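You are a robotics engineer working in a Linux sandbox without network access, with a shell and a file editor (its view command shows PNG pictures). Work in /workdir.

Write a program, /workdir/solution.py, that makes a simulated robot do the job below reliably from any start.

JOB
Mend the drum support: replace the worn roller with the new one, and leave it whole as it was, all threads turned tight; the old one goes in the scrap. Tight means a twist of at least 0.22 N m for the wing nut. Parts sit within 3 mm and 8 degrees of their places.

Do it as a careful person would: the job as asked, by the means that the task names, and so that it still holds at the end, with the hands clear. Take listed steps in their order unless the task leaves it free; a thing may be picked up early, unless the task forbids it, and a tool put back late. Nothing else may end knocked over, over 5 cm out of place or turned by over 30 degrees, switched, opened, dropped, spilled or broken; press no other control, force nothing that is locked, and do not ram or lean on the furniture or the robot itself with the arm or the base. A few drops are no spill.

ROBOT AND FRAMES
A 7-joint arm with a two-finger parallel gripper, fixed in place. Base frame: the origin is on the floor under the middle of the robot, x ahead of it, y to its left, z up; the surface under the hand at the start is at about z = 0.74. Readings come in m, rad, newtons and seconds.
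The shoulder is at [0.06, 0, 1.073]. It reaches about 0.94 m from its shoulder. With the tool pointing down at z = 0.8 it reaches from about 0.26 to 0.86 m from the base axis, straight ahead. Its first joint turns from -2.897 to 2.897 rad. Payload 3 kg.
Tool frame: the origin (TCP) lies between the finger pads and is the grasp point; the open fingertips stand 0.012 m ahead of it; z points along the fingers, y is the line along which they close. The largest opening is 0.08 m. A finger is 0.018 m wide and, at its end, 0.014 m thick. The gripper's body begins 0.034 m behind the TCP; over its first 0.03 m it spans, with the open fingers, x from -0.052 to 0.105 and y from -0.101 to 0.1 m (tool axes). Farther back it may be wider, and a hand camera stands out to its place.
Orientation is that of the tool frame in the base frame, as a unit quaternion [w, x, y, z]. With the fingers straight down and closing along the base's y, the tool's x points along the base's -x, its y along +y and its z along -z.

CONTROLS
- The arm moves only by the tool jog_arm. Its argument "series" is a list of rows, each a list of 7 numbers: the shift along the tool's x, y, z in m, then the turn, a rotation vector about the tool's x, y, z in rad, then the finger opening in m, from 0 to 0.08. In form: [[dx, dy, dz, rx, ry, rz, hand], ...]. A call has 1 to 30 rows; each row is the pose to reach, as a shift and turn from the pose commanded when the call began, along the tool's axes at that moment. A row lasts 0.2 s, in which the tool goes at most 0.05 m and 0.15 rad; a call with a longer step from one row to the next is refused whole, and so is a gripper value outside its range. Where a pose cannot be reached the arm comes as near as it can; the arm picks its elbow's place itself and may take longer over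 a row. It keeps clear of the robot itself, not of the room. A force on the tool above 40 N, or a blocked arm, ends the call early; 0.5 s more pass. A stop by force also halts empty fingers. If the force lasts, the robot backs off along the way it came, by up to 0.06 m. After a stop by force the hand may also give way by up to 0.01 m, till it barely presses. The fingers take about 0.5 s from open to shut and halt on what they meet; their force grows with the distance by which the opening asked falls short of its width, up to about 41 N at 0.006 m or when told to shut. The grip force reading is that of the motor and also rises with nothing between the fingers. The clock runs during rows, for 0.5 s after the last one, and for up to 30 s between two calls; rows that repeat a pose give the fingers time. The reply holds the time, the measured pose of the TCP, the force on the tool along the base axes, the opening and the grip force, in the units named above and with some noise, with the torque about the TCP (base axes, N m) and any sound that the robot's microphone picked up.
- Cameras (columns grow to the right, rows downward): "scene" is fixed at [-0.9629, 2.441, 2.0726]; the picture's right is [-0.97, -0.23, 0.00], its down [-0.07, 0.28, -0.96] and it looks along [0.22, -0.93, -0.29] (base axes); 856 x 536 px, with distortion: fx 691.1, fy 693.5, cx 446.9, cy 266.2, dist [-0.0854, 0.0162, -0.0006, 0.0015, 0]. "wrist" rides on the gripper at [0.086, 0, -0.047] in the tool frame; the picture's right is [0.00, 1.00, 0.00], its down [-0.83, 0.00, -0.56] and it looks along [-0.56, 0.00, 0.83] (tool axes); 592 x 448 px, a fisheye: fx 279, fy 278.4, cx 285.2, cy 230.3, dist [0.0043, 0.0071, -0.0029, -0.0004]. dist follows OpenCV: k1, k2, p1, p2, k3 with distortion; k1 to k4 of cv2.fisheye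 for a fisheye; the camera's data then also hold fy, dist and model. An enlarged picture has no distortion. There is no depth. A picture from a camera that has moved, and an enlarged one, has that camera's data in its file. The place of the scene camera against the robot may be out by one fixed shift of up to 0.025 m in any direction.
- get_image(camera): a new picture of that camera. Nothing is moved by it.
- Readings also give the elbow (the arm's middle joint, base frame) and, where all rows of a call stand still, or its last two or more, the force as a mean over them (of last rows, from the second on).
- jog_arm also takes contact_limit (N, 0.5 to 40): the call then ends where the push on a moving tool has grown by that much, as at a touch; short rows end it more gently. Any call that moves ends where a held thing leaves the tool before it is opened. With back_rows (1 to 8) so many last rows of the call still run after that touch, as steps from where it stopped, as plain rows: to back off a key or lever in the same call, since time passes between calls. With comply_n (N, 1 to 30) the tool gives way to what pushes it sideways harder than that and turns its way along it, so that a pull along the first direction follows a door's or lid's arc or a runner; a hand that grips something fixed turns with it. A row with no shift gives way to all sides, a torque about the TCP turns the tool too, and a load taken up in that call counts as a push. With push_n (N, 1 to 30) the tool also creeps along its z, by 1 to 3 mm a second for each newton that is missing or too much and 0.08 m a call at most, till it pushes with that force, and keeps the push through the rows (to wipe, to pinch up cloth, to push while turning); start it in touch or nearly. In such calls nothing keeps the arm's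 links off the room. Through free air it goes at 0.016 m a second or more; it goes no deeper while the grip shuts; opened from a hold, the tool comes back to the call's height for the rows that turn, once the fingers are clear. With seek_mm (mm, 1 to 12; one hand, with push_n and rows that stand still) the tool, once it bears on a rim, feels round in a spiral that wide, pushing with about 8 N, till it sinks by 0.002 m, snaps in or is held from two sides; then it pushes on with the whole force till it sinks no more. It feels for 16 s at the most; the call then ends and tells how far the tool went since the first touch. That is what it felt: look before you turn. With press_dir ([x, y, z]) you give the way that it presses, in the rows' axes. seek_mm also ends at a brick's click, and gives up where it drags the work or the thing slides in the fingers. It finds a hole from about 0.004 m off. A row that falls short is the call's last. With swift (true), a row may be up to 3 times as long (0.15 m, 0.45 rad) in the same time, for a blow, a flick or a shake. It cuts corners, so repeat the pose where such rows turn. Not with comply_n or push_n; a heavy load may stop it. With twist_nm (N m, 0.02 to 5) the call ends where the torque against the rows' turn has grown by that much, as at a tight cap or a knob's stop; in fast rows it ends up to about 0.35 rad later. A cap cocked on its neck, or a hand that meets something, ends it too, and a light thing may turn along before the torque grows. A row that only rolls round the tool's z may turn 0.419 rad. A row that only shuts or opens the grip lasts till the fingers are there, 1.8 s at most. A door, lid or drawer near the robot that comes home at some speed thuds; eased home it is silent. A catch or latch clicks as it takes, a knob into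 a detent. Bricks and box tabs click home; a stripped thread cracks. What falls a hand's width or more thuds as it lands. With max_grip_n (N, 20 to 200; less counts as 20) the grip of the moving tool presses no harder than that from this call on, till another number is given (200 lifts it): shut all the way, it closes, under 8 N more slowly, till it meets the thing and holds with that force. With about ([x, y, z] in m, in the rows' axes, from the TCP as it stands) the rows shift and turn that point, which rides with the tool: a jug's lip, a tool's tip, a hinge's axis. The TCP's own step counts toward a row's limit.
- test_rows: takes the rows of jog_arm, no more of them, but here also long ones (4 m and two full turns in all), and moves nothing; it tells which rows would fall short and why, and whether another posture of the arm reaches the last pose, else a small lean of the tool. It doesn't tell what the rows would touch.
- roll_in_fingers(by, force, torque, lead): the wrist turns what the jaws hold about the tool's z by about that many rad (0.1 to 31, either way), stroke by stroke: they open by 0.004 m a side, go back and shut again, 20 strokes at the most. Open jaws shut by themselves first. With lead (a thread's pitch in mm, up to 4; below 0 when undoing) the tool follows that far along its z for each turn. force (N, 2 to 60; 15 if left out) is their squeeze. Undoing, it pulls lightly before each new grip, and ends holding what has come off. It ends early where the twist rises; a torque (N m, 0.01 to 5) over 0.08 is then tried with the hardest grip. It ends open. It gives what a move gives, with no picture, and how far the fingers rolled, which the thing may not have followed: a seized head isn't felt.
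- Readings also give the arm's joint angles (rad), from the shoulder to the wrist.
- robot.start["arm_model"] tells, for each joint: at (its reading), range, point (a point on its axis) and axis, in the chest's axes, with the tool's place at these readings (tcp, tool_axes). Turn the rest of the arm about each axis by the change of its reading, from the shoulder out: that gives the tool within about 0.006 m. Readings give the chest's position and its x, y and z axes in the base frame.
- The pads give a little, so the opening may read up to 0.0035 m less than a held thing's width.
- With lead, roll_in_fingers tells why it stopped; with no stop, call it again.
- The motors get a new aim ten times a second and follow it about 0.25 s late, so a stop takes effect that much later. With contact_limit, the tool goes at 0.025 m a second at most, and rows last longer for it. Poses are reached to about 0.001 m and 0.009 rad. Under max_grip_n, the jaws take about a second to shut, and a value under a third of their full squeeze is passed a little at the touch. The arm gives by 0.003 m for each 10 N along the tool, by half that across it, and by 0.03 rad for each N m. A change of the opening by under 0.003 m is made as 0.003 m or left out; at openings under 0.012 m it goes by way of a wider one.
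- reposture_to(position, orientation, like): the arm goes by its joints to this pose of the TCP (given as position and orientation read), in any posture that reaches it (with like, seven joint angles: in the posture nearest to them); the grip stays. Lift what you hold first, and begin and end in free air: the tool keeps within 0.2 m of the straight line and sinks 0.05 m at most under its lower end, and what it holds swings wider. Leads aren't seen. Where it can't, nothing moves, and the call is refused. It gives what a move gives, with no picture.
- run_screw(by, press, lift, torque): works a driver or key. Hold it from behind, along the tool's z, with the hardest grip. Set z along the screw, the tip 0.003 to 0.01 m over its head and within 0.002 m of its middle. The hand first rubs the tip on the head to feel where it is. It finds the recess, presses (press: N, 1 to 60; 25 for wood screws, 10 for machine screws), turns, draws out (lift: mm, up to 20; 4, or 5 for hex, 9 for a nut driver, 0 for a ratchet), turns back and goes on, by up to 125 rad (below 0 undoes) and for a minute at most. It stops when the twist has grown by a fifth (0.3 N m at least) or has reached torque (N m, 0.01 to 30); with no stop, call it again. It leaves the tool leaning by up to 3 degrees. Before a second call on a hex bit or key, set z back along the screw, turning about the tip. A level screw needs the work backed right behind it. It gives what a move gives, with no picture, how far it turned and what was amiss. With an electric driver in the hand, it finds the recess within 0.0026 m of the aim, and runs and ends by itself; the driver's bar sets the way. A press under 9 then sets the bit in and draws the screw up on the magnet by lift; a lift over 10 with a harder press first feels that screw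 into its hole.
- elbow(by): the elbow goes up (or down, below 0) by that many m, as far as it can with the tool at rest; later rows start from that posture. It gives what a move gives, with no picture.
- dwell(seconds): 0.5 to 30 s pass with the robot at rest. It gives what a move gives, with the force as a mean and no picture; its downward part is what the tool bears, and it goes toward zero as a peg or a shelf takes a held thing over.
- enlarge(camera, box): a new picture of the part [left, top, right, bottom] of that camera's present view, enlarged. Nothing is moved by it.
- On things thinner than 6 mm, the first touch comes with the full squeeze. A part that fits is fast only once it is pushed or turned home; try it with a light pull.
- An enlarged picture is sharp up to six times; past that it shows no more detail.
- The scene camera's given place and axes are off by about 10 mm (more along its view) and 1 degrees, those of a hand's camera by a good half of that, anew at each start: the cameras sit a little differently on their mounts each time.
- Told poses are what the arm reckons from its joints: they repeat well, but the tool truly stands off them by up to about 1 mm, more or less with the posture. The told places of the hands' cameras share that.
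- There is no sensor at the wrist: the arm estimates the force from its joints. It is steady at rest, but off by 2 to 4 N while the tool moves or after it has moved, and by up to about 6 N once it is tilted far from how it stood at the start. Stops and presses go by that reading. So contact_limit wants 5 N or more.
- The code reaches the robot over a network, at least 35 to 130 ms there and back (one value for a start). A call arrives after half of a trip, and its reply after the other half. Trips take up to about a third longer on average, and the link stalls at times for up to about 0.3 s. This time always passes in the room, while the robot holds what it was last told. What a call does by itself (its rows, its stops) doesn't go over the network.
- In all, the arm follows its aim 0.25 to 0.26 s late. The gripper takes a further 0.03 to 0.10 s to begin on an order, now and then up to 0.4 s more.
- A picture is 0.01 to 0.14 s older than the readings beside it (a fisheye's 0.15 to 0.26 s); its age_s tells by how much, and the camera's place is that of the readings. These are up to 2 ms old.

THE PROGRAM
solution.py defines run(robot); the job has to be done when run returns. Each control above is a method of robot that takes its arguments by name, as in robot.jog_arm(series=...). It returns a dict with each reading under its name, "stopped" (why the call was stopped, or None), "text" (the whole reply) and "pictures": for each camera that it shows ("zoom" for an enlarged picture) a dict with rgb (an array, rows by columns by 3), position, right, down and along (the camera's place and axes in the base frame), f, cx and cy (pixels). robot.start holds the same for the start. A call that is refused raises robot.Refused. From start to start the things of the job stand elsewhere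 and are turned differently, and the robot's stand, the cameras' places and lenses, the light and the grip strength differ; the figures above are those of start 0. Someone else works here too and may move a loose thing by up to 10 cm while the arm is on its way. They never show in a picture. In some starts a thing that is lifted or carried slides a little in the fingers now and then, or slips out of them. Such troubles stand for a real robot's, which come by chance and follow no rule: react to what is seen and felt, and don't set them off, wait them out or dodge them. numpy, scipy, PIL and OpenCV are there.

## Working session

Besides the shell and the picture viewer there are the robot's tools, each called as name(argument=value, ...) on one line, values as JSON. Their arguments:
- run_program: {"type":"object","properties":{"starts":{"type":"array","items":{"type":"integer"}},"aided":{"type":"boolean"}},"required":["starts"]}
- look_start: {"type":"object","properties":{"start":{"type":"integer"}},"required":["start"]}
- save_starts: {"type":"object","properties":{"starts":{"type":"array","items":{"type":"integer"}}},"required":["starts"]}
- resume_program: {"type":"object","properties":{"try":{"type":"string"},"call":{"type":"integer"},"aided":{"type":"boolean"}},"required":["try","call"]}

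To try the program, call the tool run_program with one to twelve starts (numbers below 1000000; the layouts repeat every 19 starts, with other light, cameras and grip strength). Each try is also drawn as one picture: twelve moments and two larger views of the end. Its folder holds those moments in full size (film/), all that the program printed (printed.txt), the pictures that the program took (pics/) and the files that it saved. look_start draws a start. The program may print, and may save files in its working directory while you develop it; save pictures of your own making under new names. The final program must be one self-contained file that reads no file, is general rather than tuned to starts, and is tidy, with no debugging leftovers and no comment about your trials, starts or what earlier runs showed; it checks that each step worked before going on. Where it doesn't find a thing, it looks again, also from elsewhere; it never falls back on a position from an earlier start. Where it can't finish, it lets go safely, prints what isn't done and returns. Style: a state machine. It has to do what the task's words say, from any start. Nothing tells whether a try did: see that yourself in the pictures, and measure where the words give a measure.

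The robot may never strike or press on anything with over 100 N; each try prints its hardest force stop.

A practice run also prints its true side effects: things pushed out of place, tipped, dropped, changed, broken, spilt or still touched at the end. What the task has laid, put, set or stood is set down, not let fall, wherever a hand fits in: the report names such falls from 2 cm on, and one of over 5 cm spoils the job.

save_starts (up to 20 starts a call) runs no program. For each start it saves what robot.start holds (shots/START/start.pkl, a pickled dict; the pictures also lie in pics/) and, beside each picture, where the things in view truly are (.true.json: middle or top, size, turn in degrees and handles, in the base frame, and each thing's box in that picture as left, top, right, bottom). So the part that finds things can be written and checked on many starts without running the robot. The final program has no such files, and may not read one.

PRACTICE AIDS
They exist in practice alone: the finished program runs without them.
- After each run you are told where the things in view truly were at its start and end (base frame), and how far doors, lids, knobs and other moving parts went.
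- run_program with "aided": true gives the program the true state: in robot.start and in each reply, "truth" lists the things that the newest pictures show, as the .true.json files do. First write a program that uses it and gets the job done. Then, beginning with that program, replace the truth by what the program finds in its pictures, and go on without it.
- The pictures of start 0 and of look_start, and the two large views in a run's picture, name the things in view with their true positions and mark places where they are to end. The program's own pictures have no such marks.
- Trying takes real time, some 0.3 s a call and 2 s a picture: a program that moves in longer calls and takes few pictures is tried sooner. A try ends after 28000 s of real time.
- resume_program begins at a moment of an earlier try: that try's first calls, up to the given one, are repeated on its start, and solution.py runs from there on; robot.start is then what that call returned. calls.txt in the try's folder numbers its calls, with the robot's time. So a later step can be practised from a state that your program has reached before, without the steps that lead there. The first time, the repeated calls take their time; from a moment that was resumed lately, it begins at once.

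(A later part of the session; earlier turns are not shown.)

View /workdir/pics/wr.png

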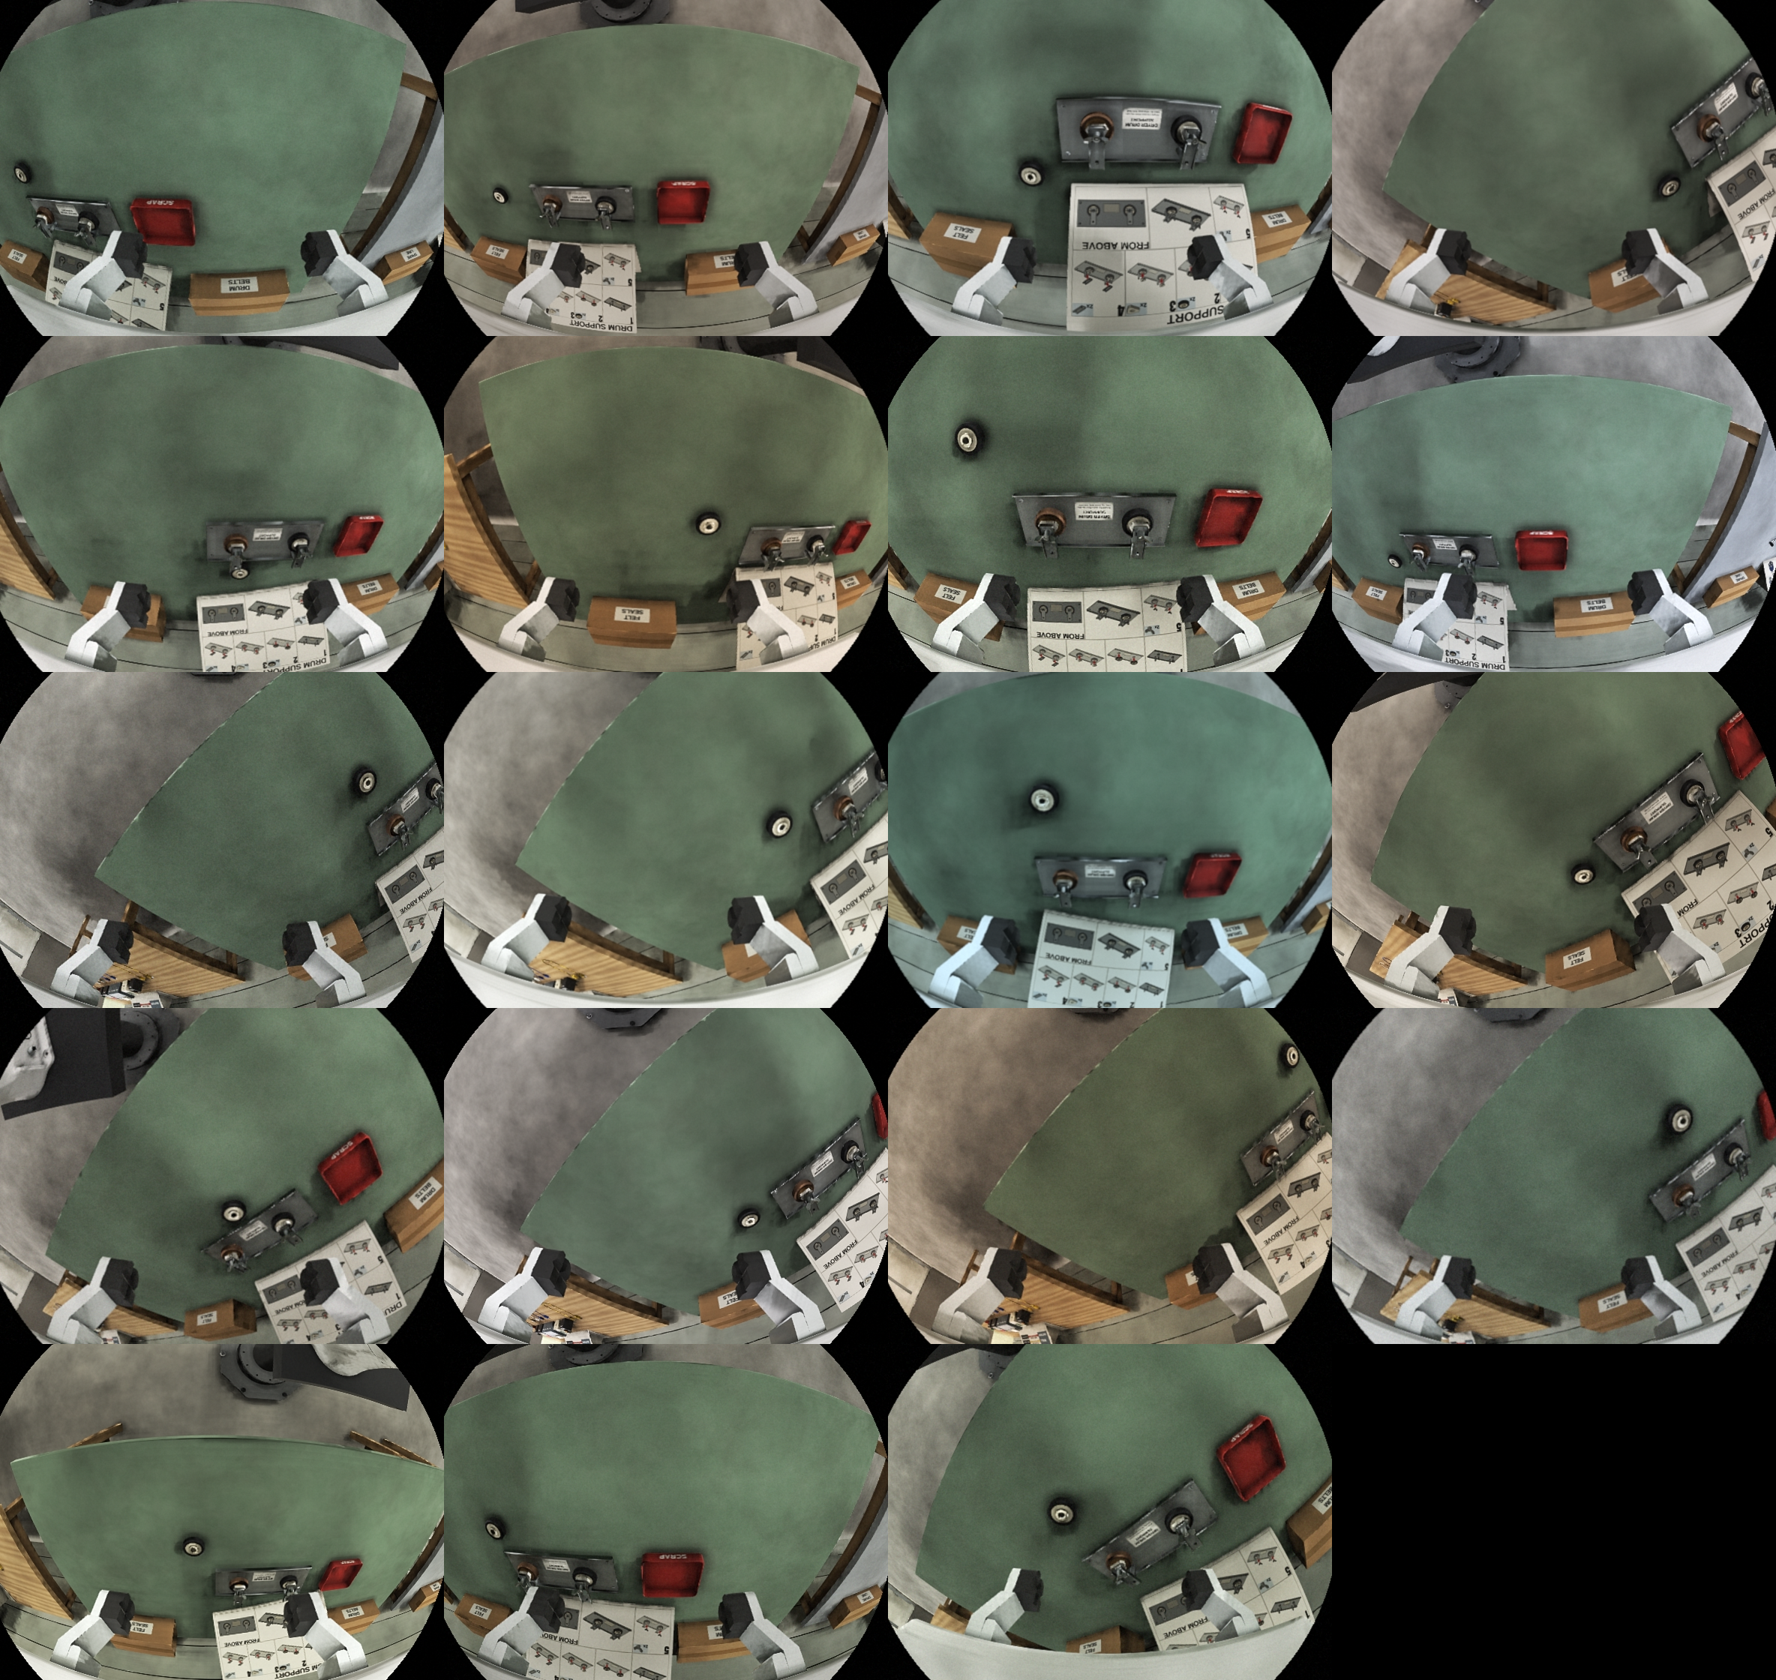

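View /workdir/pics/sc.png

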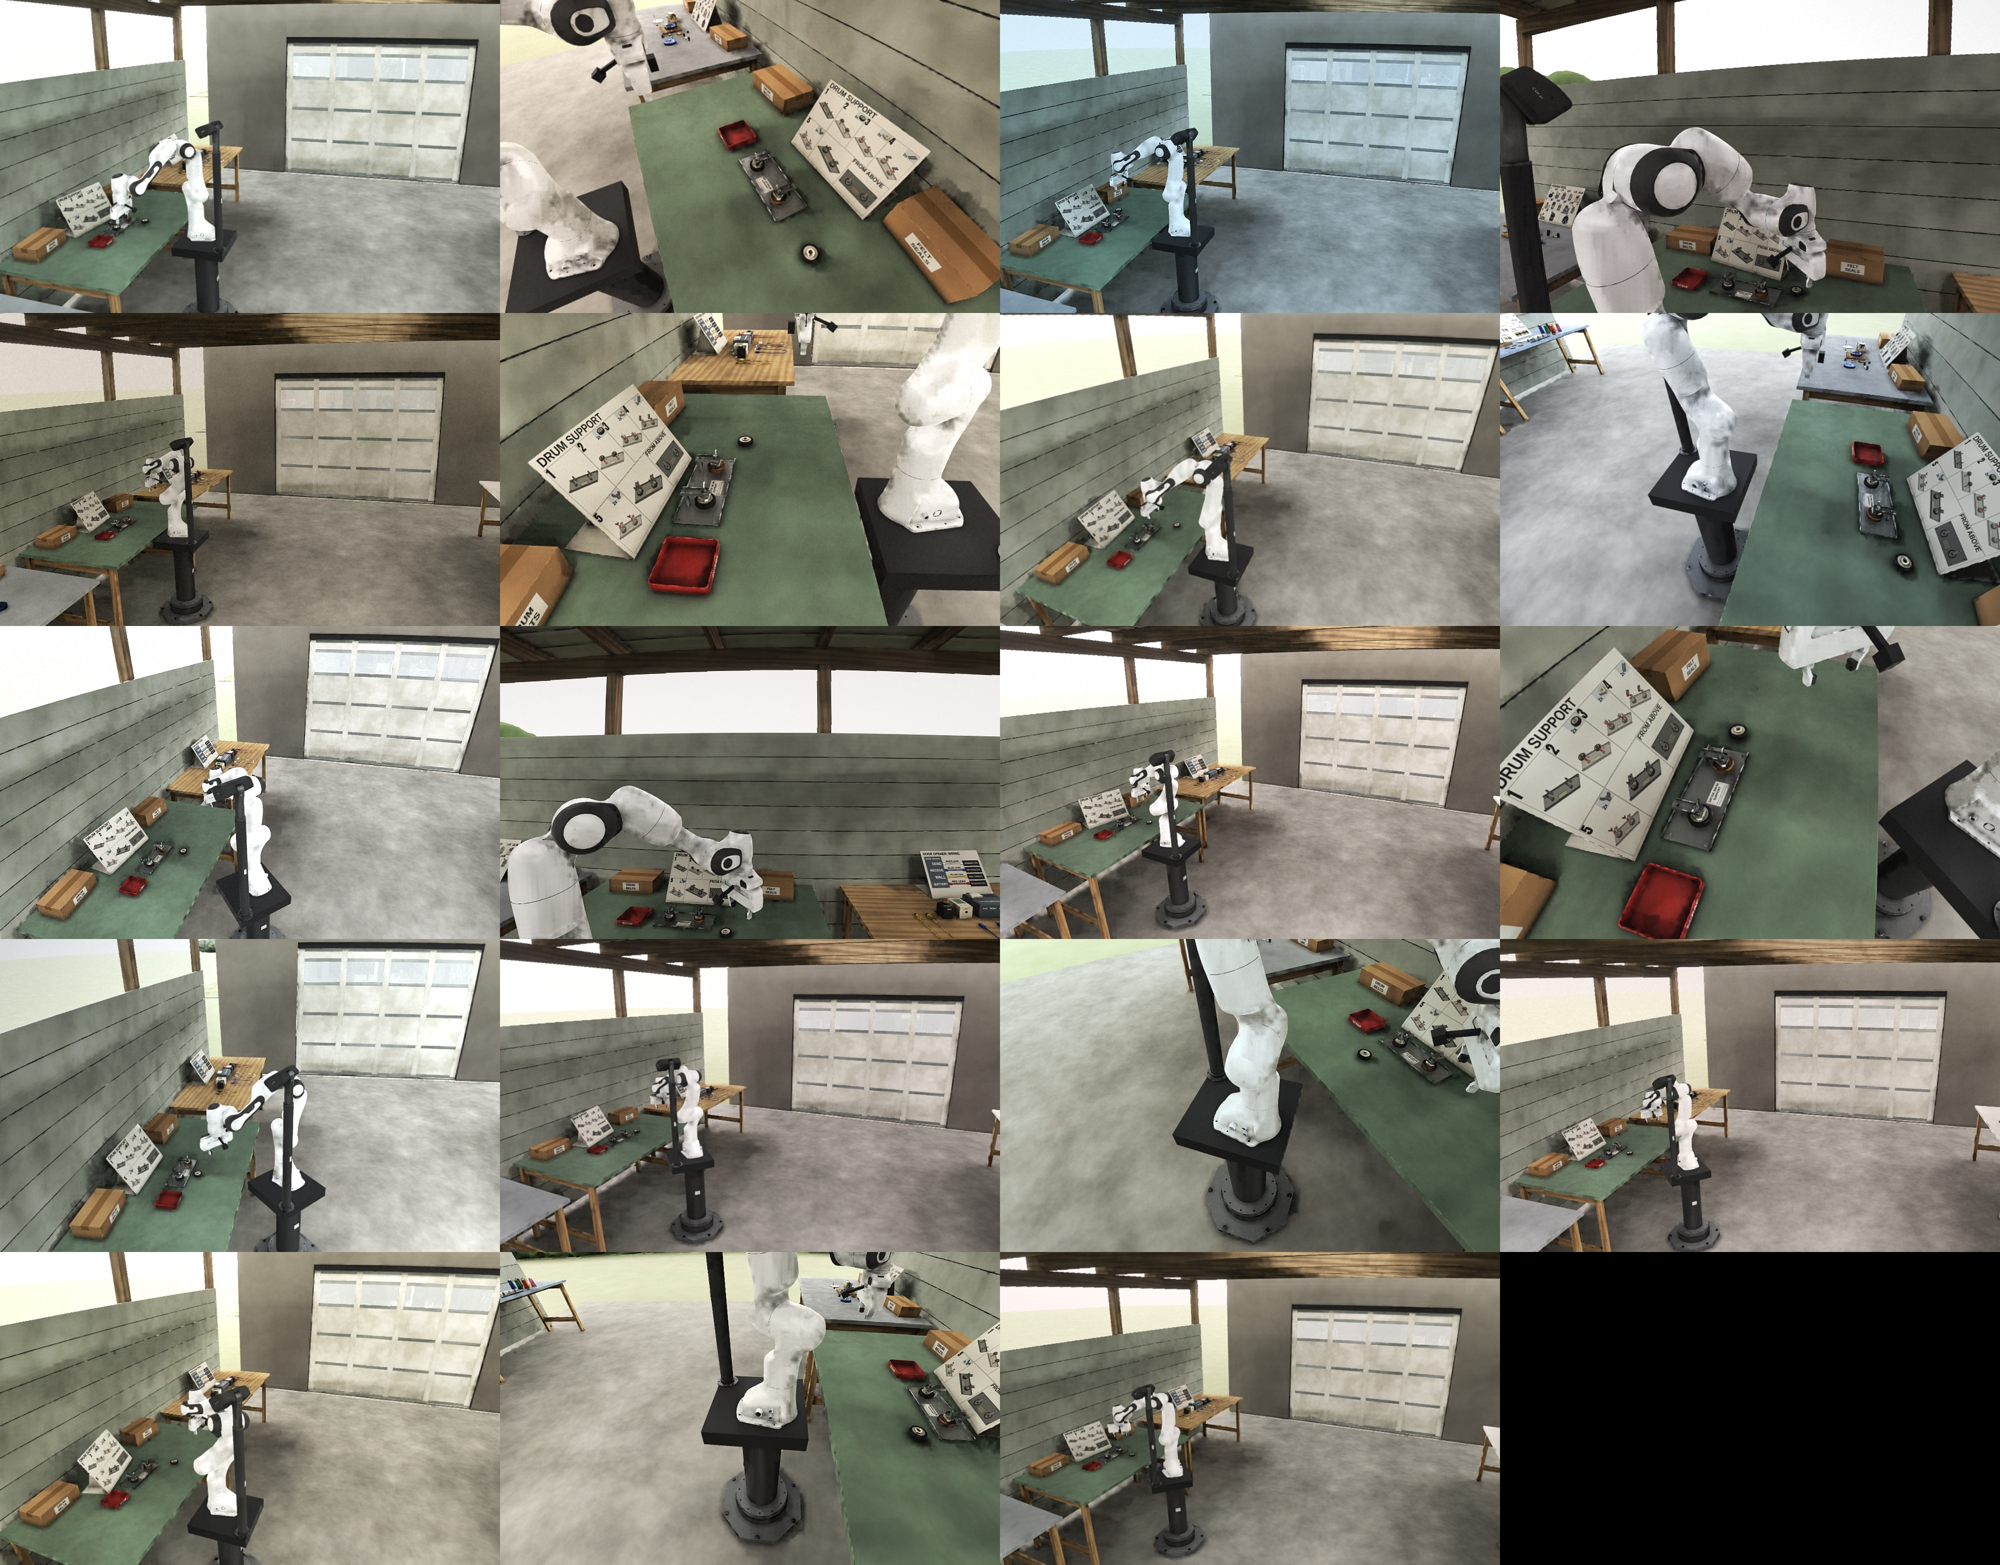

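```bash
cd /workdir; mkdir -p dev; cat > dev/base.py <<'EOF'
import math, pickle
import numpy as np, cv2
from scipy.spatial.transform import Rotation as Rot

def quat_R(q):
    return Rot.from_quat([q[1], q[2], q[3], q[0]]).as_matrix()

def down(yaw, pitch=0.0):
    """Tool pointing down, its -x along the heading yaw; pitch turns it about its y."""
    R0 = np.array([[-1, 0, 0], [0, 1, 0], [0, 0, -1.0]])
    return Rot.from_euler('z', yaw).as_matrix() @ R0 @ Rot.from_euler('y', pitch).as_matrix()

class Arm:
    def __init__(s, robot):
        s.r = robot; s.take(robot.start); s.hand = min(0.08, s.last['finger_gap']); s.n = 0
        s.cp, s.cR = s.p.copy(), s.R.copy()
    def take(s, rep):
        s.last = rep; s.p = np.array(rep['position']); s.R = quat_R(rep['orientation']); return rep
    def go(s, p=None, R=None, hand=None, step=0.04, hold=0, **kw):
        p = s.cp if p is None else np.array(p, float); R = s.cR if R is None else R
        if hand is not None: s.hand = hand
        while True:
            d = s.cR.T @ (p - s.cp); w = Rot.from_matrix(s.cR.T @ R).as_rotvec()
            n = max(1, math.ceil(np.linalg.norm(d)/step), math.ceil(np.linalg.norm(w)/0.14))
            m = min(n, 30-hold)
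            rows = [[*map(float, d*k/n), *map(float, w*k/n), float(s.hand)] for k in range(1, m+1)]
            rows += [rows[-1]]*hold
            rep = s.take(s.r.jog_arm(series=rows, **kw))
            if rep['stopped']:
                s.cp, s.cR = s.p.copy(), s.R.copy(); print('STOP', rep['text']); return rep
            s.cp = s.cp + s.cR @ d*m/n; s.cR = s.cR @ Rot.from_rotvec(w*m/n).as_matrix()
            if m == n: return rep
    def pic(s, name, box=None):
        rep = s.r.get_image(camera='wrist') if box is None else s.r.enlarge(camera='wrist', box=box)
        P = list(rep['pictures'].values())[0]
        pickle.dump(dict(P, tcp=s.p, R=s.R, truth=rep.get('truth')), open(f'{name}.pkl', 'wb'))
        cv2.imwrite(f'{name}.png', P['rgb'][..., ::-1])
        return rep
EOF
cat dev/base.py > solution.py; cat >> solution.py <<'EOF'

def lookat(a, target, yaw, elev, dist):
    """camera looks at target along heading yaw, elev below the horizon"""
    pitch = -(math.atan2(.826,.564) - elev)
    R = down(yaw, pitch)
    al = R @ np.array([-.564, 0, .826])
    cam = np.array(target) - al*dist
    return a.go(cam - R @ np.array([.086, 0, -.047]), R)

def run(robot):
    a = Arm(robot)
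    print(robot.start.get('truth'))
    r=a.go([0.60, 0.0, 0.98], down(0)); print(r['text'], r['pictures'].keys())
    r=a.pic('a0'); print(r['text'])
    r=a.pic('a0z', [150, 250, 450, 448]); print(r['text'])
    c = np.array([0.66, -0.08, 0.785])
    a.go([0.66, -0.08, 0.86], down(0)); a.pic('a1'); a.pic('a1z', [210,110,360,260])
    lookat(a, c, 0, math.radians(30), 0.17); print(a.p); a.pic('a2'); a.pic('a2z', [225,170,345,290])
    a.go(a.p+[0,0,0.08])
    lookat(a, c, math.pi/2, math.radians(30), 0.18); print(a.p); a.pic('a3'); a.pic('a3z', [215,160,355,300])
    lookat(a, c, math.pi/2, math.radians(56), 0.17); print(a.p); a.pic('a4'); a.pic('a4z', [215,160,355,300])
    a.go(a.p+[0,0,0.08])
    lookat(a, c, 0, math.radians(85), 0.17); print(a.p); a.pic('a5'); a.pic('a5z', [215,160,355,300])
    a.go(a.p+[0,0,0.04])
    lookat(a, [0.525,-0.098,0.76], 0, math.radians(60), 0.16); print(a.p); a.pic('a6'); a.pic('a6z', [215,160,355,300])
    a.go([0.6,0,1.0],down(0))
    lookat(a, [0.89,0.07,0.87], 0, math.radians(30), 0.33); print(a.p); a.pic('a7'); a.pic('a7z', [110,100,460,350])
EOF
```

```text
(no output)
```

run_program(starts=[0], aided=true)

```text
start 0: the program ran to its end; ended at 26 s after 28 calls; force stops 0; side effects: none; picture: runs/002_start0/film.png
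truly, at the start (base frame, m): roller middle [0.66, 0.08, 0.764], turned -90.0 degrees; shaft brace middle [0.685, 0.08, 0.795], turned -90.0 degrees; roller middle [0.525, -0.098, 0.752], turned -125.0 degrees; shaft brace middle [0.685, -0.08, 0.795], turned -90.0 degrees; triangle clip middle [0.663, 0.08, 0.78], turned -90.0 degrees; wing nut middle [0.66, 0.08, 0.805], turned -90.0 degrees; triangle clip middle [0.663, -0.08, 0.78], turned -90.0 degrees; wing nut middle [0.66, -0.08, 0.805], turned -90.0 degrees; worn roller middle [0.66, -0.08, 0.764], turned -90.0 degrees; scrap top [0.66, 0.28, 0.744], turned -90.0 degrees; scrap tray middle [0.66, 0.28, 0.754], turned -90.0 degrees
truly, at the end (base frame, m): roller middle [0.66, 0.08, 0.764], turned -90.0 degrees; shaft brace middle [0.685, 0.08, 0.795], turned -90.0 degrees; roller middle [0.525, -0.098, 0.752], turned -125.0 degrees; shaft brace middle [0.685, -0.08, 0.795], turned -90.0 degrees; triangle clip middle [0.663, 0.08, 0.78], turned -90.0 degrees; wing nut middle [0.66, 0.08, 0.805], turned -90.0 degrees; triangle clip middle [0.663, -0.08, 0.78], turned -90.0 degrees; wing nut middle [0.66, -0.08, 0.805], turned -90.0 degrees; worn roller middle [0.66, -0.08, 0.764], turned -90.0 degrees; scrap top [0.66, 0.28, 0.744], turned -90.0 degrees; leaflet middle [0.939, 0.037, 0.873], turned -101.0 degrees; scrap tray middle [0.66, 0.28, 0.754], turned -90.0 degrees
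[{'name': 'roller', 'centre': [0.66, 0.08, 0.764], 'size': [0.058, 0.058, 0.024], 'yaw': -90.0, 'tilt': 0, 'foot_top_z': [0.752, 0.776]}, {'name': 'shaft brace', 'centre': [0.685, 0.08, 0.795], 'size': [0.026, 0.078, 0.01], 'yaw': -90.0, 'tilt': 0, 'foot_top_z': [0.79, 0.8]}, {'name': 'roller', 'centre': [0.525, -0.098, 0.752], 'size': [0.058, 0.058, 0.024], 'yaw': -125.0, 'tilt': 0, 'foot_top_z': [0.74, 0.764]}, {'name': 'shaft brace', 'centre': [0.685, -0.08, 0.795], 'size': [0.026, 0.078, 0.01], 'yaw': -90.0, 'tilt': 0, 'foot_top_z': [0.79, 0.8]}, {'name': 'triangle clip', 'centre': [0.663, 0.08, 0.78], 'size': [0.037, 0.032, 0.008], 'yaw': -90.0, 'tilt': 0, 'foot_top_z': [0.776, 0.784]}, {'name': 'wing nut', 'centre': [0.66, 0.08, 0.805], 'size': [0.036, 0.014, 0.024], 'yaw': -90.0, 'tilt': 0, 'foot_top_z': [0.793, 0.817]}, {'name': 'triangle clip', 'centre': [0.663, -0.08, 0.78], 'size': [0.037, 0.032, 0.008], 'yaw': -90.0, 'tilt': 0, 'foot_top_z': [0.776, 0.784]}, {'name': 'wing nut', 'centre': [0.66, -0.08, 0.805], 'size': [0.036, 0.014, 0.024], 'yaw': -90.0, 'tilt': 0, 'foot_top_z': [0.793, 0.817]}, {'name': 'worn roller', 'centre': [0.66, -0.08, 0.764], 'size': [0.058, 0.058, 0.024], 'yaw': -90.0, 'tilt': 0, 'foot_top_z': [0.752, 0.776]}, {'name': 'scrap', 'top': [0.66, 0.28, 0.744], 'size': [0.12, 0.12], 'yaw': -90.0}, {'name': 'scrap tray', 'centre': [0.66, 0.28, 0.754], 'size': [0.13, 0.13, 0.028], 'yaw': -90.0, 'tilt': 0, 'foot_top_z': [0.74, 0.768]}]
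time_s: 3.0
position: [0.5998, -0.0001, 0.9794]
orientation: [-0.001, 0.001, 1.0, 0.002]
force: [0.8, 0.5, 0.2]
wrist_torque: [-0.02, 0.09, 0.17]
finger_gap: 0.0799
gripper_force: 0.1
joint angles: [0.396, 0.098, -0.401, 2.208, 0.054, 0.845, -0.038]
elbow: [0.1711, 0.0109, 1.3799]
joints allow a turn about the tool's z of: [2.094, -3.491]
chest position: [-0.0001, 0.0001, 1.073]
chest axes: [[1.0, -0.0001, 0.0], [0.0001, 1.0, -0.0001], [0.0, 0.0001, 1.0]] dict_keys([])
taken
1.35 times; it has an f, cx and cy of its own
[ 0.61   -0.0796  0.8653]
[ 0.6594 -0.1374  0.8697]
[ 0.6592 -0.0896  0.878 ]
[ 0.6973 -0.0785  0.8703]
[ 0.5272 -0.0971  0.8446]
[0.7014 0.0693 1.0294]
```

```bash
cd /workdir; ls runs/002_start0 runs/002_start0/*/; cat runs/002_start0/calls.txt | head -8 | cut -c1-200; cat > dev/mont.py <<'EOF'
import sys
from PIL import Image
def mont(files,out,cols=3,w=600):
    ims=[Image.open(f).convert('RGB') for f in files]
    ims=[i.resize((w,int(i.height*w/i.width)),Image.LANCZOS) for i in ims]
    h=max(i.height for i in ims); rows=(len(ims)+cols-1)//cols
    W=Image.new('RGB',(w*cols,h*rows))
    for k,i in enumerate(ims): W.paste(i,((k%cols)*w,(k//cols)*h))
    W.save(out)
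if __name__=='__main__':
    mont(sys.argv[4:],sys.argv[1],int(sys.argv[2]),int(sys.argv[3]))
EOF
cd runs/002_start0; D=$(dirname $(find . -name a1z.png)); python3 -c "
import pickle
for n in ['a0z','a1z','a2z','a7z']:
    P=pickle.load(open('$D/'+n+'.pkl','rb')); print({k:(v.shape if k=='rgb' else v) for k,v in P.items() if k not in('truth','R')})"
python3 ../../dev/mont.py ../../pics/m.png 3 560 $D/a{1,2,3,4,5,6}z.png
```

```text
runs/002_start0:
a0.pkl
a0.png
a0z.pkl
a0z.png
a1.pkl
a1.png
a1z.pkl
a1z.png
a2.pkl
a2.png
a2z.pkl
a2z.png
a3.pkl
a3.png
a3z.pkl
a3z.png
a4.pkl
a4.png
a4z.pkl
a4z.png
a5.pkl
a5.png
a5z.pkl
a5z.png
a6.pkl
a6.png
a6z.pkl
a6z.png
a7.pkl
a7.png
a7z.pkl
a7z.png
calls.txt
film
film.png
pics
printed.txt
solution.py

runs/002_start0/film/:
00_0s.png
01_0s.png
02_7s.png
03_7s.png
04_12s.png
05_12s.png
06_19s.png
07_19s.png
08_24s.png
09_24s.png
10_26s.png
11_26s.png

runs/002_start0/pics/:
000_scene.json
000_scene.png
000_wrist.json
000_wrist.png
002_wrist.json
002_wrist.png
003_zoom.json
003_zoom.png
005_wrist.json
005_wrist.png
006_zoom.json
006_zoom.png
009_wrist.json
009_wrist.png
010_zoom.json
010_zoom.png
013_wrist.json
013_wrist.png
015_zoom.json
015_zoom.png
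017_wrist.json
017_wrist.png
018_zoom.json
018_zoom.png
022_wrist.json
022_wrist.png
023_zoom.json
023_zoom.png
026_wrist.json
026_wrist.png
027_zoom.json
027_zoom.png
031_wrist.json
031_wrist.png
032_zoom.json
032_zoom.png
1 3.0 s jog_arm
2 3.1 s get_image
3 3.3 s enlarge
4 4.7 s jog_arm
5 4.8 s get_image
6 5.0 s enlarge
7 6.6 s jog_arm
8 6.9 s get_image
{'position': array([ 5.1350e-01, -6.0000e-04,  1.0267e+00]), 'right': array([ 0.0044,  1.    , -0.    ]), 'down': array([ 0.8261, -0.0036,  0.5635]), 'along': array([ 0.5635, -0.0024, -0.8262]), 'f': 377.6, 'cx': 257.8, 'cy': 61.3, 'age_s': 0.195, 'rgb': (592, 592, 3), 'tcp': array([ 5.998e-01, -1.000e-04,  9.794e-01])}
{'position': array([ 0.5731, -0.0796,  0.9068]), 'right': array([ 3.1e-03,  1.0e+00, -6.0e-04]), 'down': array([ 0.826 , -0.0022,  0.5637]), 'along': array([ 0.5637, -0.0022, -0.826 ]), 'f': 1006.2, 'cx': 296.5, 'cy': 478.6, 'age_s': 0.19, 'rgb': (592, 592, 3), 'tcp': array([ 0.6604, -0.0792,  0.8597])}
{'position': array([ 0.5119, -0.0798,  0.8699]), 'right': array([ 0.0019,  1.    , -0.0015]), 'down': array([4.999e-01, 4.000e-04, 8.661e-01]), 'along': array([ 0.8661, -0.0024, -0.4999]), 'f': 1330.1, 'cx': 296.7, 'cy': 297.4, 'age_s': 0.203, 'rgb': (592, 592, 3), 'tcp': array([ 0.61  , -0.0796,  0.8653])}
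{'position': array([0.6023, 0.0688, 1.0342]), 'right': array([-0.0023,  1.    , -0.0011]), 'down': array([0.5025, 0.0021, 0.8646]), 'along': array([ 0.8646,  0.0014, -0.5025]), 'f': 374.0, 'cx': 296.3, 'cy': 306.3, 'age_s': 0.189, 'rgb': (592, 592, 3), 'tcp': array([0.7014, 0.0693, 1.0294])}
```

View /workdir/pics/m.png

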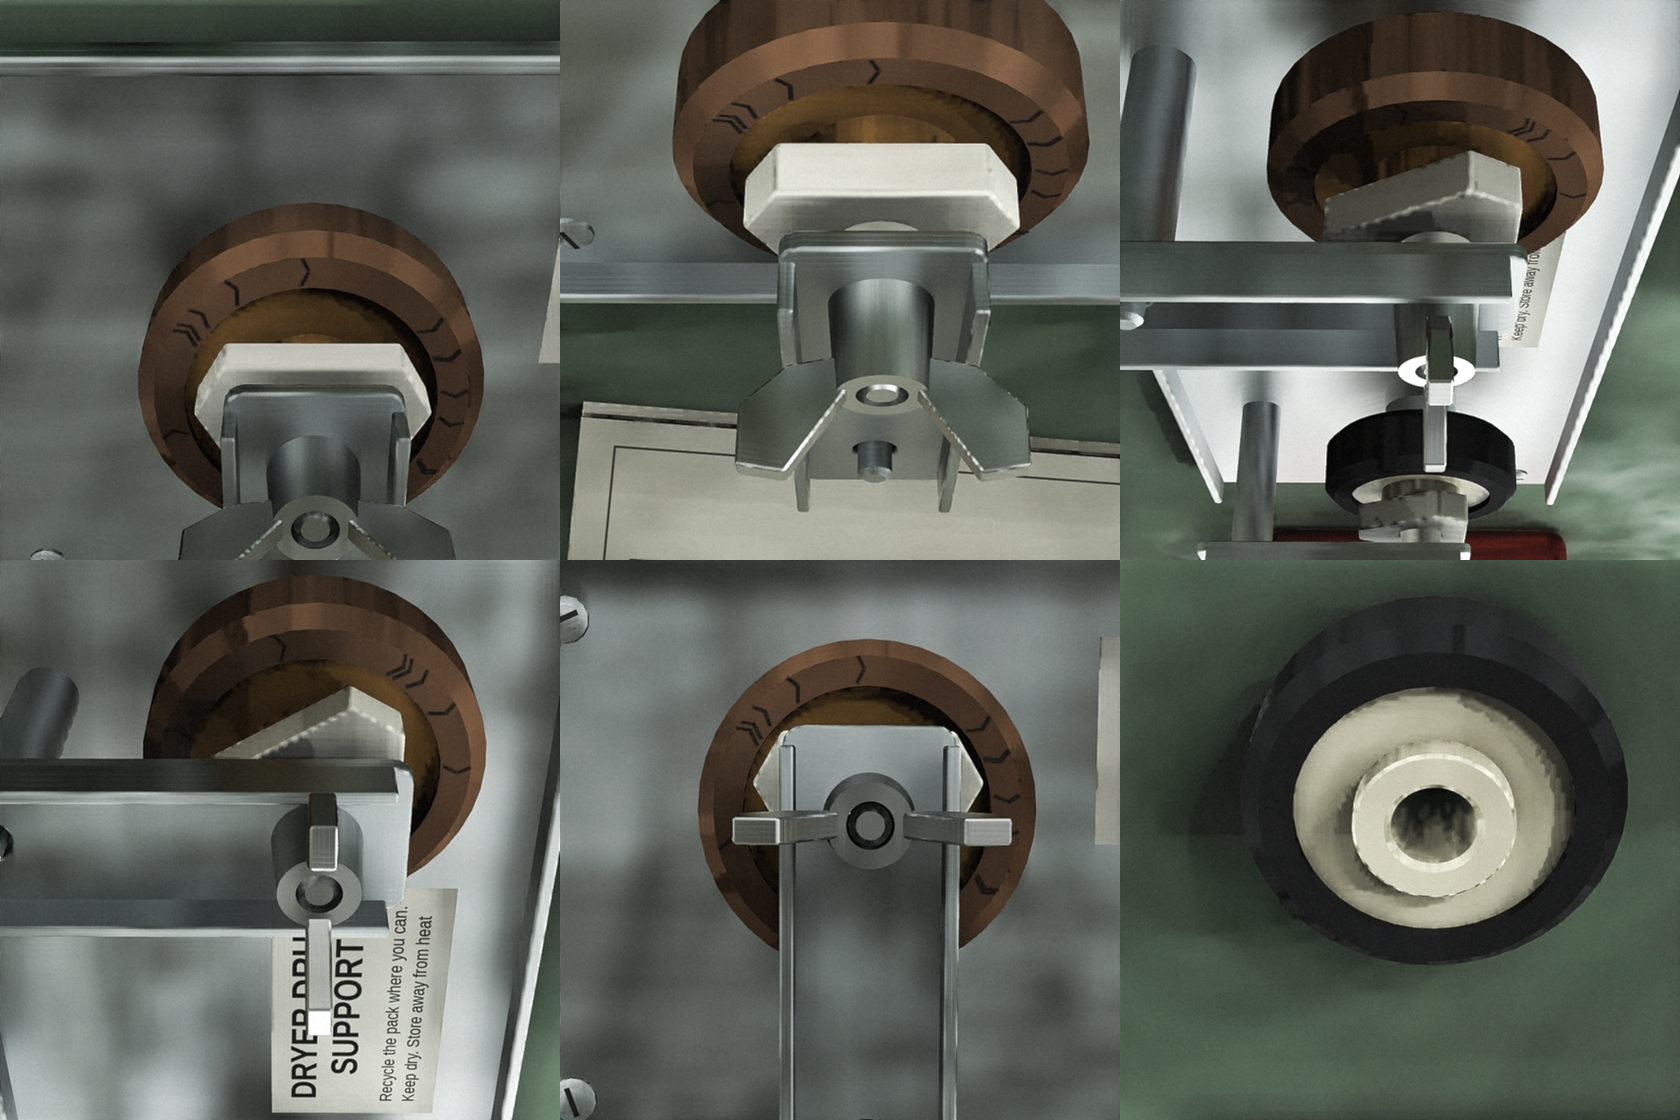

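```bash
cd /workdir/runs/002_start0; python3 -c "
from PIL import Image
a=Image.open('a7z.png').rotate(180).resize((900,900),Image.LANCZOS); b=Image.open('a0.png'); c=Image.open('a3.png')
W=Image.new('RGB',(1492,900)); W.paste(a,(0,0)); W.paste(b,(900,0)); W.paste(c,(900,448)); W.save('../../pics/m.png')"
```

```text
(no output)
```

View /workdir/pics/m.png

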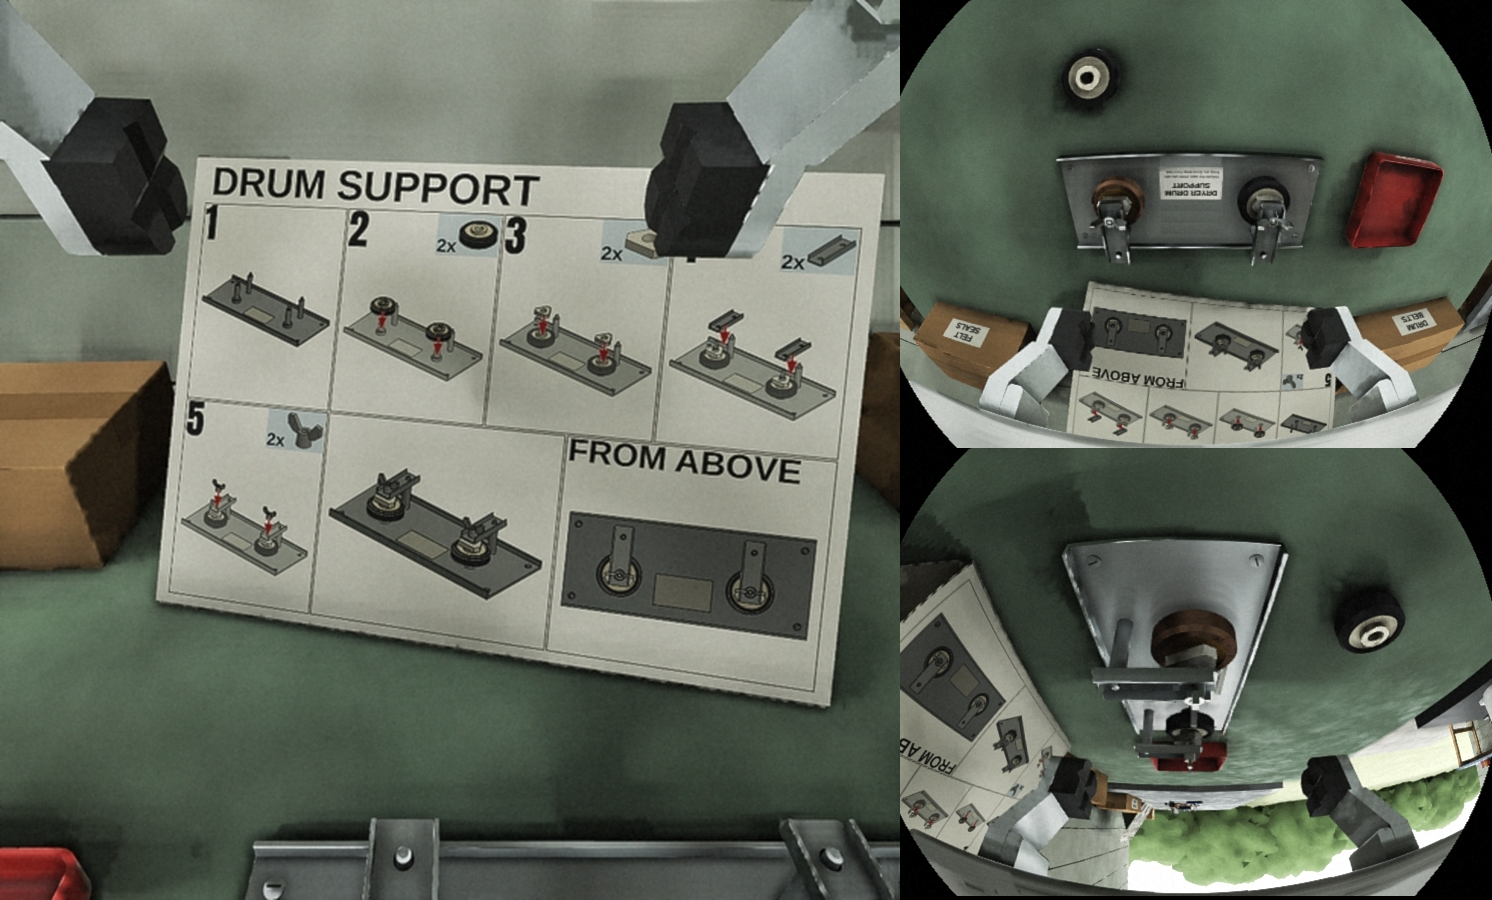

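```bash
cd /workdir; cat >> dev/base.py <<'EOF'

def lookat(a, target, yaw, elev, dist):
    pitch = -(math.atan2(.826,.564) - elev)
    R = down(yaw, pitch)
    al = R @ np.array([-.564, 0, .826])
    cam = np.array(target) - al*dist
    return a.go(cam - R @ np.array([.086, 0, -.047]), R)

def brief(r):
    q=r['orientation']; R=quat_R(q)
    extra=[l for l in r['text'].split('\n') if not l.split(':')[0] in ('time_s','position','orientation','force','wrist_torque','finger_gap','gripper_force','joint angles','elbow','chest position','chest axes','joints allow a turn about the tool\'s z of')]
    return f"t{r['time_s']} p{r['position']} yaw{math.degrees(math.atan2(-R[1,0],-R[0,0])):.1f} F{r['force']} T{r['wrist_torque']} gap{r['finger_gap']} gf{r['gripper_force']} j7 {r['joint angles'][6]} {extra}"
def tr(r, name, near):
    T=[t for t in (r.get('truth') or []) if t['name']==name]
    if not T: return None
    t=min(T,key=lambda t: np.linalg.norm(np.array(t['centre'][:2])-near[:2]))
    return (t['centre'],t['yaw'],t['tilt'])
def sync(a, r):
    a.take(r); a.cp,a.cR=a.p.copy(),a.R.copy(); return r
EOF
cat dev/base.py > solution.py; cat >> solution.py <<'EOF'

def run(robot):
    a = Arm(robot)
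    c=np.array([0.66,-0.08,0.805])
    a.go([0.66, -0.08, 0.90], down(math.pi/2))
    r=a.go([0.66, -0.08, 0.8145], hand=0.03, step=0.02); print(brief(r))
    r=a.go(hand=0.0, hold=4); print(brief(r))
    r=a.pic('b0',[185,190,385,390]); print(tr(r,'wing nut',c))
    for k in range(8):
        r=a.go(R=a.cR@Rot.from_euler('z',-0.12).as_matrix(),hold=2); print(brief(r), tr(r,'wing nut',c))
    r=a.pic('b1',[185,190,385,390]); print(tr(r,'wing nut',c))
    r=sync(a,robot.roll_in_fingers(by=-6.28,force=15,lead=-1.0)); print(brief(r), tr(r,'wing nut',c))
    r=a.pic('b2',[185,190,385,390]); print(tr(r,'wing nut',c))
    r=sync(a,robot.roll_in_fingers(by=-6.28,force=15,lead=-1.0)); print(brief(r), tr(r,'wing nut',c))
    r=a.pic('b3',[185,190,385,390]); print(tr(r,'wing nut',c))
EOF
```

```text
(no output)
```

run_program(starts=[0], aided=true)

```text
start 0: the program ran to its end; ended at 97 s after 17 calls; force stops 0; side effects: none; picture: runs/003_start0/film.png
truly, at the start (base frame, m): roller middle [0.66, 0.08, 0.764], turned -90.0 degrees; shaft brace middle [0.685, 0.08, 0.795], turned -90.0 degrees; roller middle [0.525, -0.098, 0.752], turned -125.0 degrees; shaft brace middle [0.685, -0.08, 0.795], turned -90.0 degrees; triangle clip middle [0.663, 0.08, 0.78], turned -90.0 degrees; wing nut middle [0.66, 0.08, 0.805], turned -90.0 degrees; triangle clip middle [0.663, -0.08, 0.78], turned -90.0 degrees; wing nut middle [0.66, -0.08, 0.805], turned -90.0 degrees; worn roller middle [0.66, -0.08, 0.764], turned -90.0 degrees; scrap top [0.66, 0.28, 0.744], turned -90.0 degrees; scrap tray middle [0.66, 0.28, 0.754], turned -90.0 degrees
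truly, at the end (base frame, m): roller middle [0.66, 0.08, 0.764], turned -90.0 degrees; shaft brace middle [0.685, 0.08, 0.795], turned -90.0 degrees; roller middle [0.525, -0.098, 0.752], turned -125.0 degrees; shaft brace middle [0.685, -0.08, 0.795], turned -90.0 degrees; triangle clip middle [0.663, 0.08, 0.78], turned -90.0 degrees; wing nut middle [0.66, 0.08, 0.805], turned -90.0 degrees; triangle clip middle [0.663, -0.08, 0.78], turned -90.0 degrees; wing nut middle [0.66, -0.08, 0.807], turned 110.0 degrees; worn roller middle [0.66, -0.08, 0.764], turned -90.0 degrees; scrap top [0.66, 0.28, 0.744], turned -90.0 degrees; leaflet middle [0.939, 0.037, 0.873], turned -101.0 degrees; scrap tray middle [0.66, 0.28, 0.754], turned -90.0 degrees
t5.1 p[0.6602, -0.0799, 0.8143] yaw90.1 F[0.6, -0.3, 1.5] T[0.01, -0.02, 0.14] gap0.0294 gf0.0 j7 -1.878 []
t7.1 p[0.66, -0.0801, 0.8142] yaw90.2 F[1.1, 0.1, 1.8] T[0.02, 0.0, 0.1] gap0.0111 gf41.0 j7 -1.88 ['mean force: [1.07, 0.02, 1.88]']
([0.66, -0.08, 0.805], -90.0, 0)
t8.5 p[0.6599, -0.0801, 0.8142] yaw96.8 F[1.1, 0.1, 0.4] T[-0.02, 0.17, 0.11] gap0.0111 gf40.8 j7 -1.981 ['mean force: [1.35, 0.22, 0.51]'] ([0.66, -0.08, 0.805], -83.0, 0)
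t9.8 p[0.6598, -0.0801, 0.8142] yaw104.0 F[2.5, -2.9, 0.8] T[0.14, 0.12, 0.04] gap0.0111 gf41.1 j7 -2.105 ['mean force: [2.07, -2.36, 0.83]'] ([0.66, -0.08, 0.805], -76.0, 0)
t11.0 p[0.6597, -0.0802, 0.8142] yaw110.5 F[0.8, -1.2, 1.8] T[0.12, 0.11, 0.2] gap0.0111 gf40.7 j7 -2.204 ['mean force: [0.8, -1.42, 1.74]'] ([0.66, -0.08, 0.805], -70.0, 0)
t12.2 p[0.6594, -0.0801, 0.814] yaw117.6 F[1.6, -1.1, -0.5] T[0.14, 0.12, 0.06] gap0.0111 gf41.0 j7 -2.311 ['mean force: [1.47, -1.17, -0.44]'] ([0.66, -0.08, 0.805], -63.0, 0)
t13.5 p[0.6594, -0.0802, 0.8141] yaw124.3 F[1.1, -0.1, 0.0] T[-0.07, 0.14, 0.18] gap0.0111 gf40.9 j7 -2.409 ['mean force: [1.16, -0.1, 0.11]'] ([0.66, -0.08, 0.805], -56.0, 0)
t14.7 p[0.6593, -0.0802, 0.8141] yaw131.1 F[-2.7, 0.9, 1.3] T[-0.03, 0.06, 0.05] gap0.0111 gf41.2 j7 -2.51 ['mean force: [-2.74, 1.03, 1.19]'] ([0.66, -0.08, 0.805], -49.0, 0)
t15.9 p[0.6593, -0.0803, 0.8141] yaw138.1 F[-1.8, -0.6, 0.8] T[-0.11, 0.09, 0.18] gap0.0111 gf40.9 j7 -2.615 ['mean force: [-2.13, 0.08, 1.07]'] ([0.66, -0.08, 0.805], -42.0, 0)
t17.2 p[0.6592, -0.0804, 0.8141] yaw144.8 F[-2.0, -2.7, 0.9] T[0.08, -0.06, 0.17] gap0.0111 gf41.3 j7 -2.717 ['mean force: [-2.08, -2.88, 1.02]'] ([0.66, -0.08, 0.805], -35.0, 0)
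([0.66, -0.08, 0.805], -35.0, 0)
t72.1 p[0.6599, -0.0806, 0.8152] yaw-87.9 F[1.5, -0.1, -0.1] T[0.16, 0.2, 0.17] gap0.0394 gf0.1 j7 1.136 ['mean force: [1.49, -0.07, -0.03]', 'fingers rolled: -6.283', 'strokes: 3'] ([0.66, -0.08, 0.806], -110.0, 0)
([0.66, -0.08, 0.806], -110.0, 0)
t96.8 p[0.6597, -0.0807, 0.8166] yaw92.3 F[1.4, 0.4, -0.3] T[-0.06, 0.05, 0.14] gap0.0192 gf0.1 j7 -1.59 ['mean force: [1.37, 0.45, -0.29]', 'fingers rolled: -6.283', 'strokes: 3'] ([0.66, -0.08, 0.807], 110.0, 0)
([0.66, -0.08, 0.807], 110.0, 0)
```

```bash
cd /workdir; cat dev/base.py > solution.py; cat >> solution.py <<'EOF'

def spin(a, ang, dz, hand, **kw):
    n=math.ceil(abs(ang)/0.4)
    rows=[[0,0,-dz*k/n,0,0,-ang*k/n,hand] for k in range(1,n+1)]
    r=a.take(a.r.jog_arm(series=rows,**kw)); a.hand=hand
    if r['stopped']: a.cp,a.cR=a.p.copy(),a.R.copy()
    else: a.cp=a.cp+a.cR@np.array([0,0,-dz]); a.cR=a.cR@Rot.from_euler('z',-ang).as_matrix()
    return r
def run(robot):
    a = Arm(robot)
    c=np.array([0.66,-0.08,0.805])
    a.go([0.66, -0.08, 0.90], down(-math.pi/2))
    r=a.go([0.66, -0.08, 0.8145], hand=0.05, step=0.02); print(brief(r))
    for k in range(30):
        r=a.go(hand=0.0); 
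        r=spin(a,math.pi,0.0006,0.0); print(k,brief(r), tr(r,'wing nut',c))
        if k>=4:
            p0=a.cp.copy(); z0=a.p[2]
            r=a.go(p0+[0,0,0.004],hold=2); print('   pull',round(a.p[2]-z0,4),r['force'],tr(r,'wing nut',c))
            if a.p[2]-z0>0.003: break
            a.go(p0)
        a.go(hand=0.05)
        r=spin(a,-math.pi,0,0.05)
    r=a.pic('b1',[185,190,385,390]); print(tr(r,'wing nut',c))
    r=a.go(a.cp+[0,0,0.02]); print(brief(r))
    r=a.pic('b2',[185,190,385,390]); print(tr(r,'wing nut',c))
EOF
```

```text
(no output)
```

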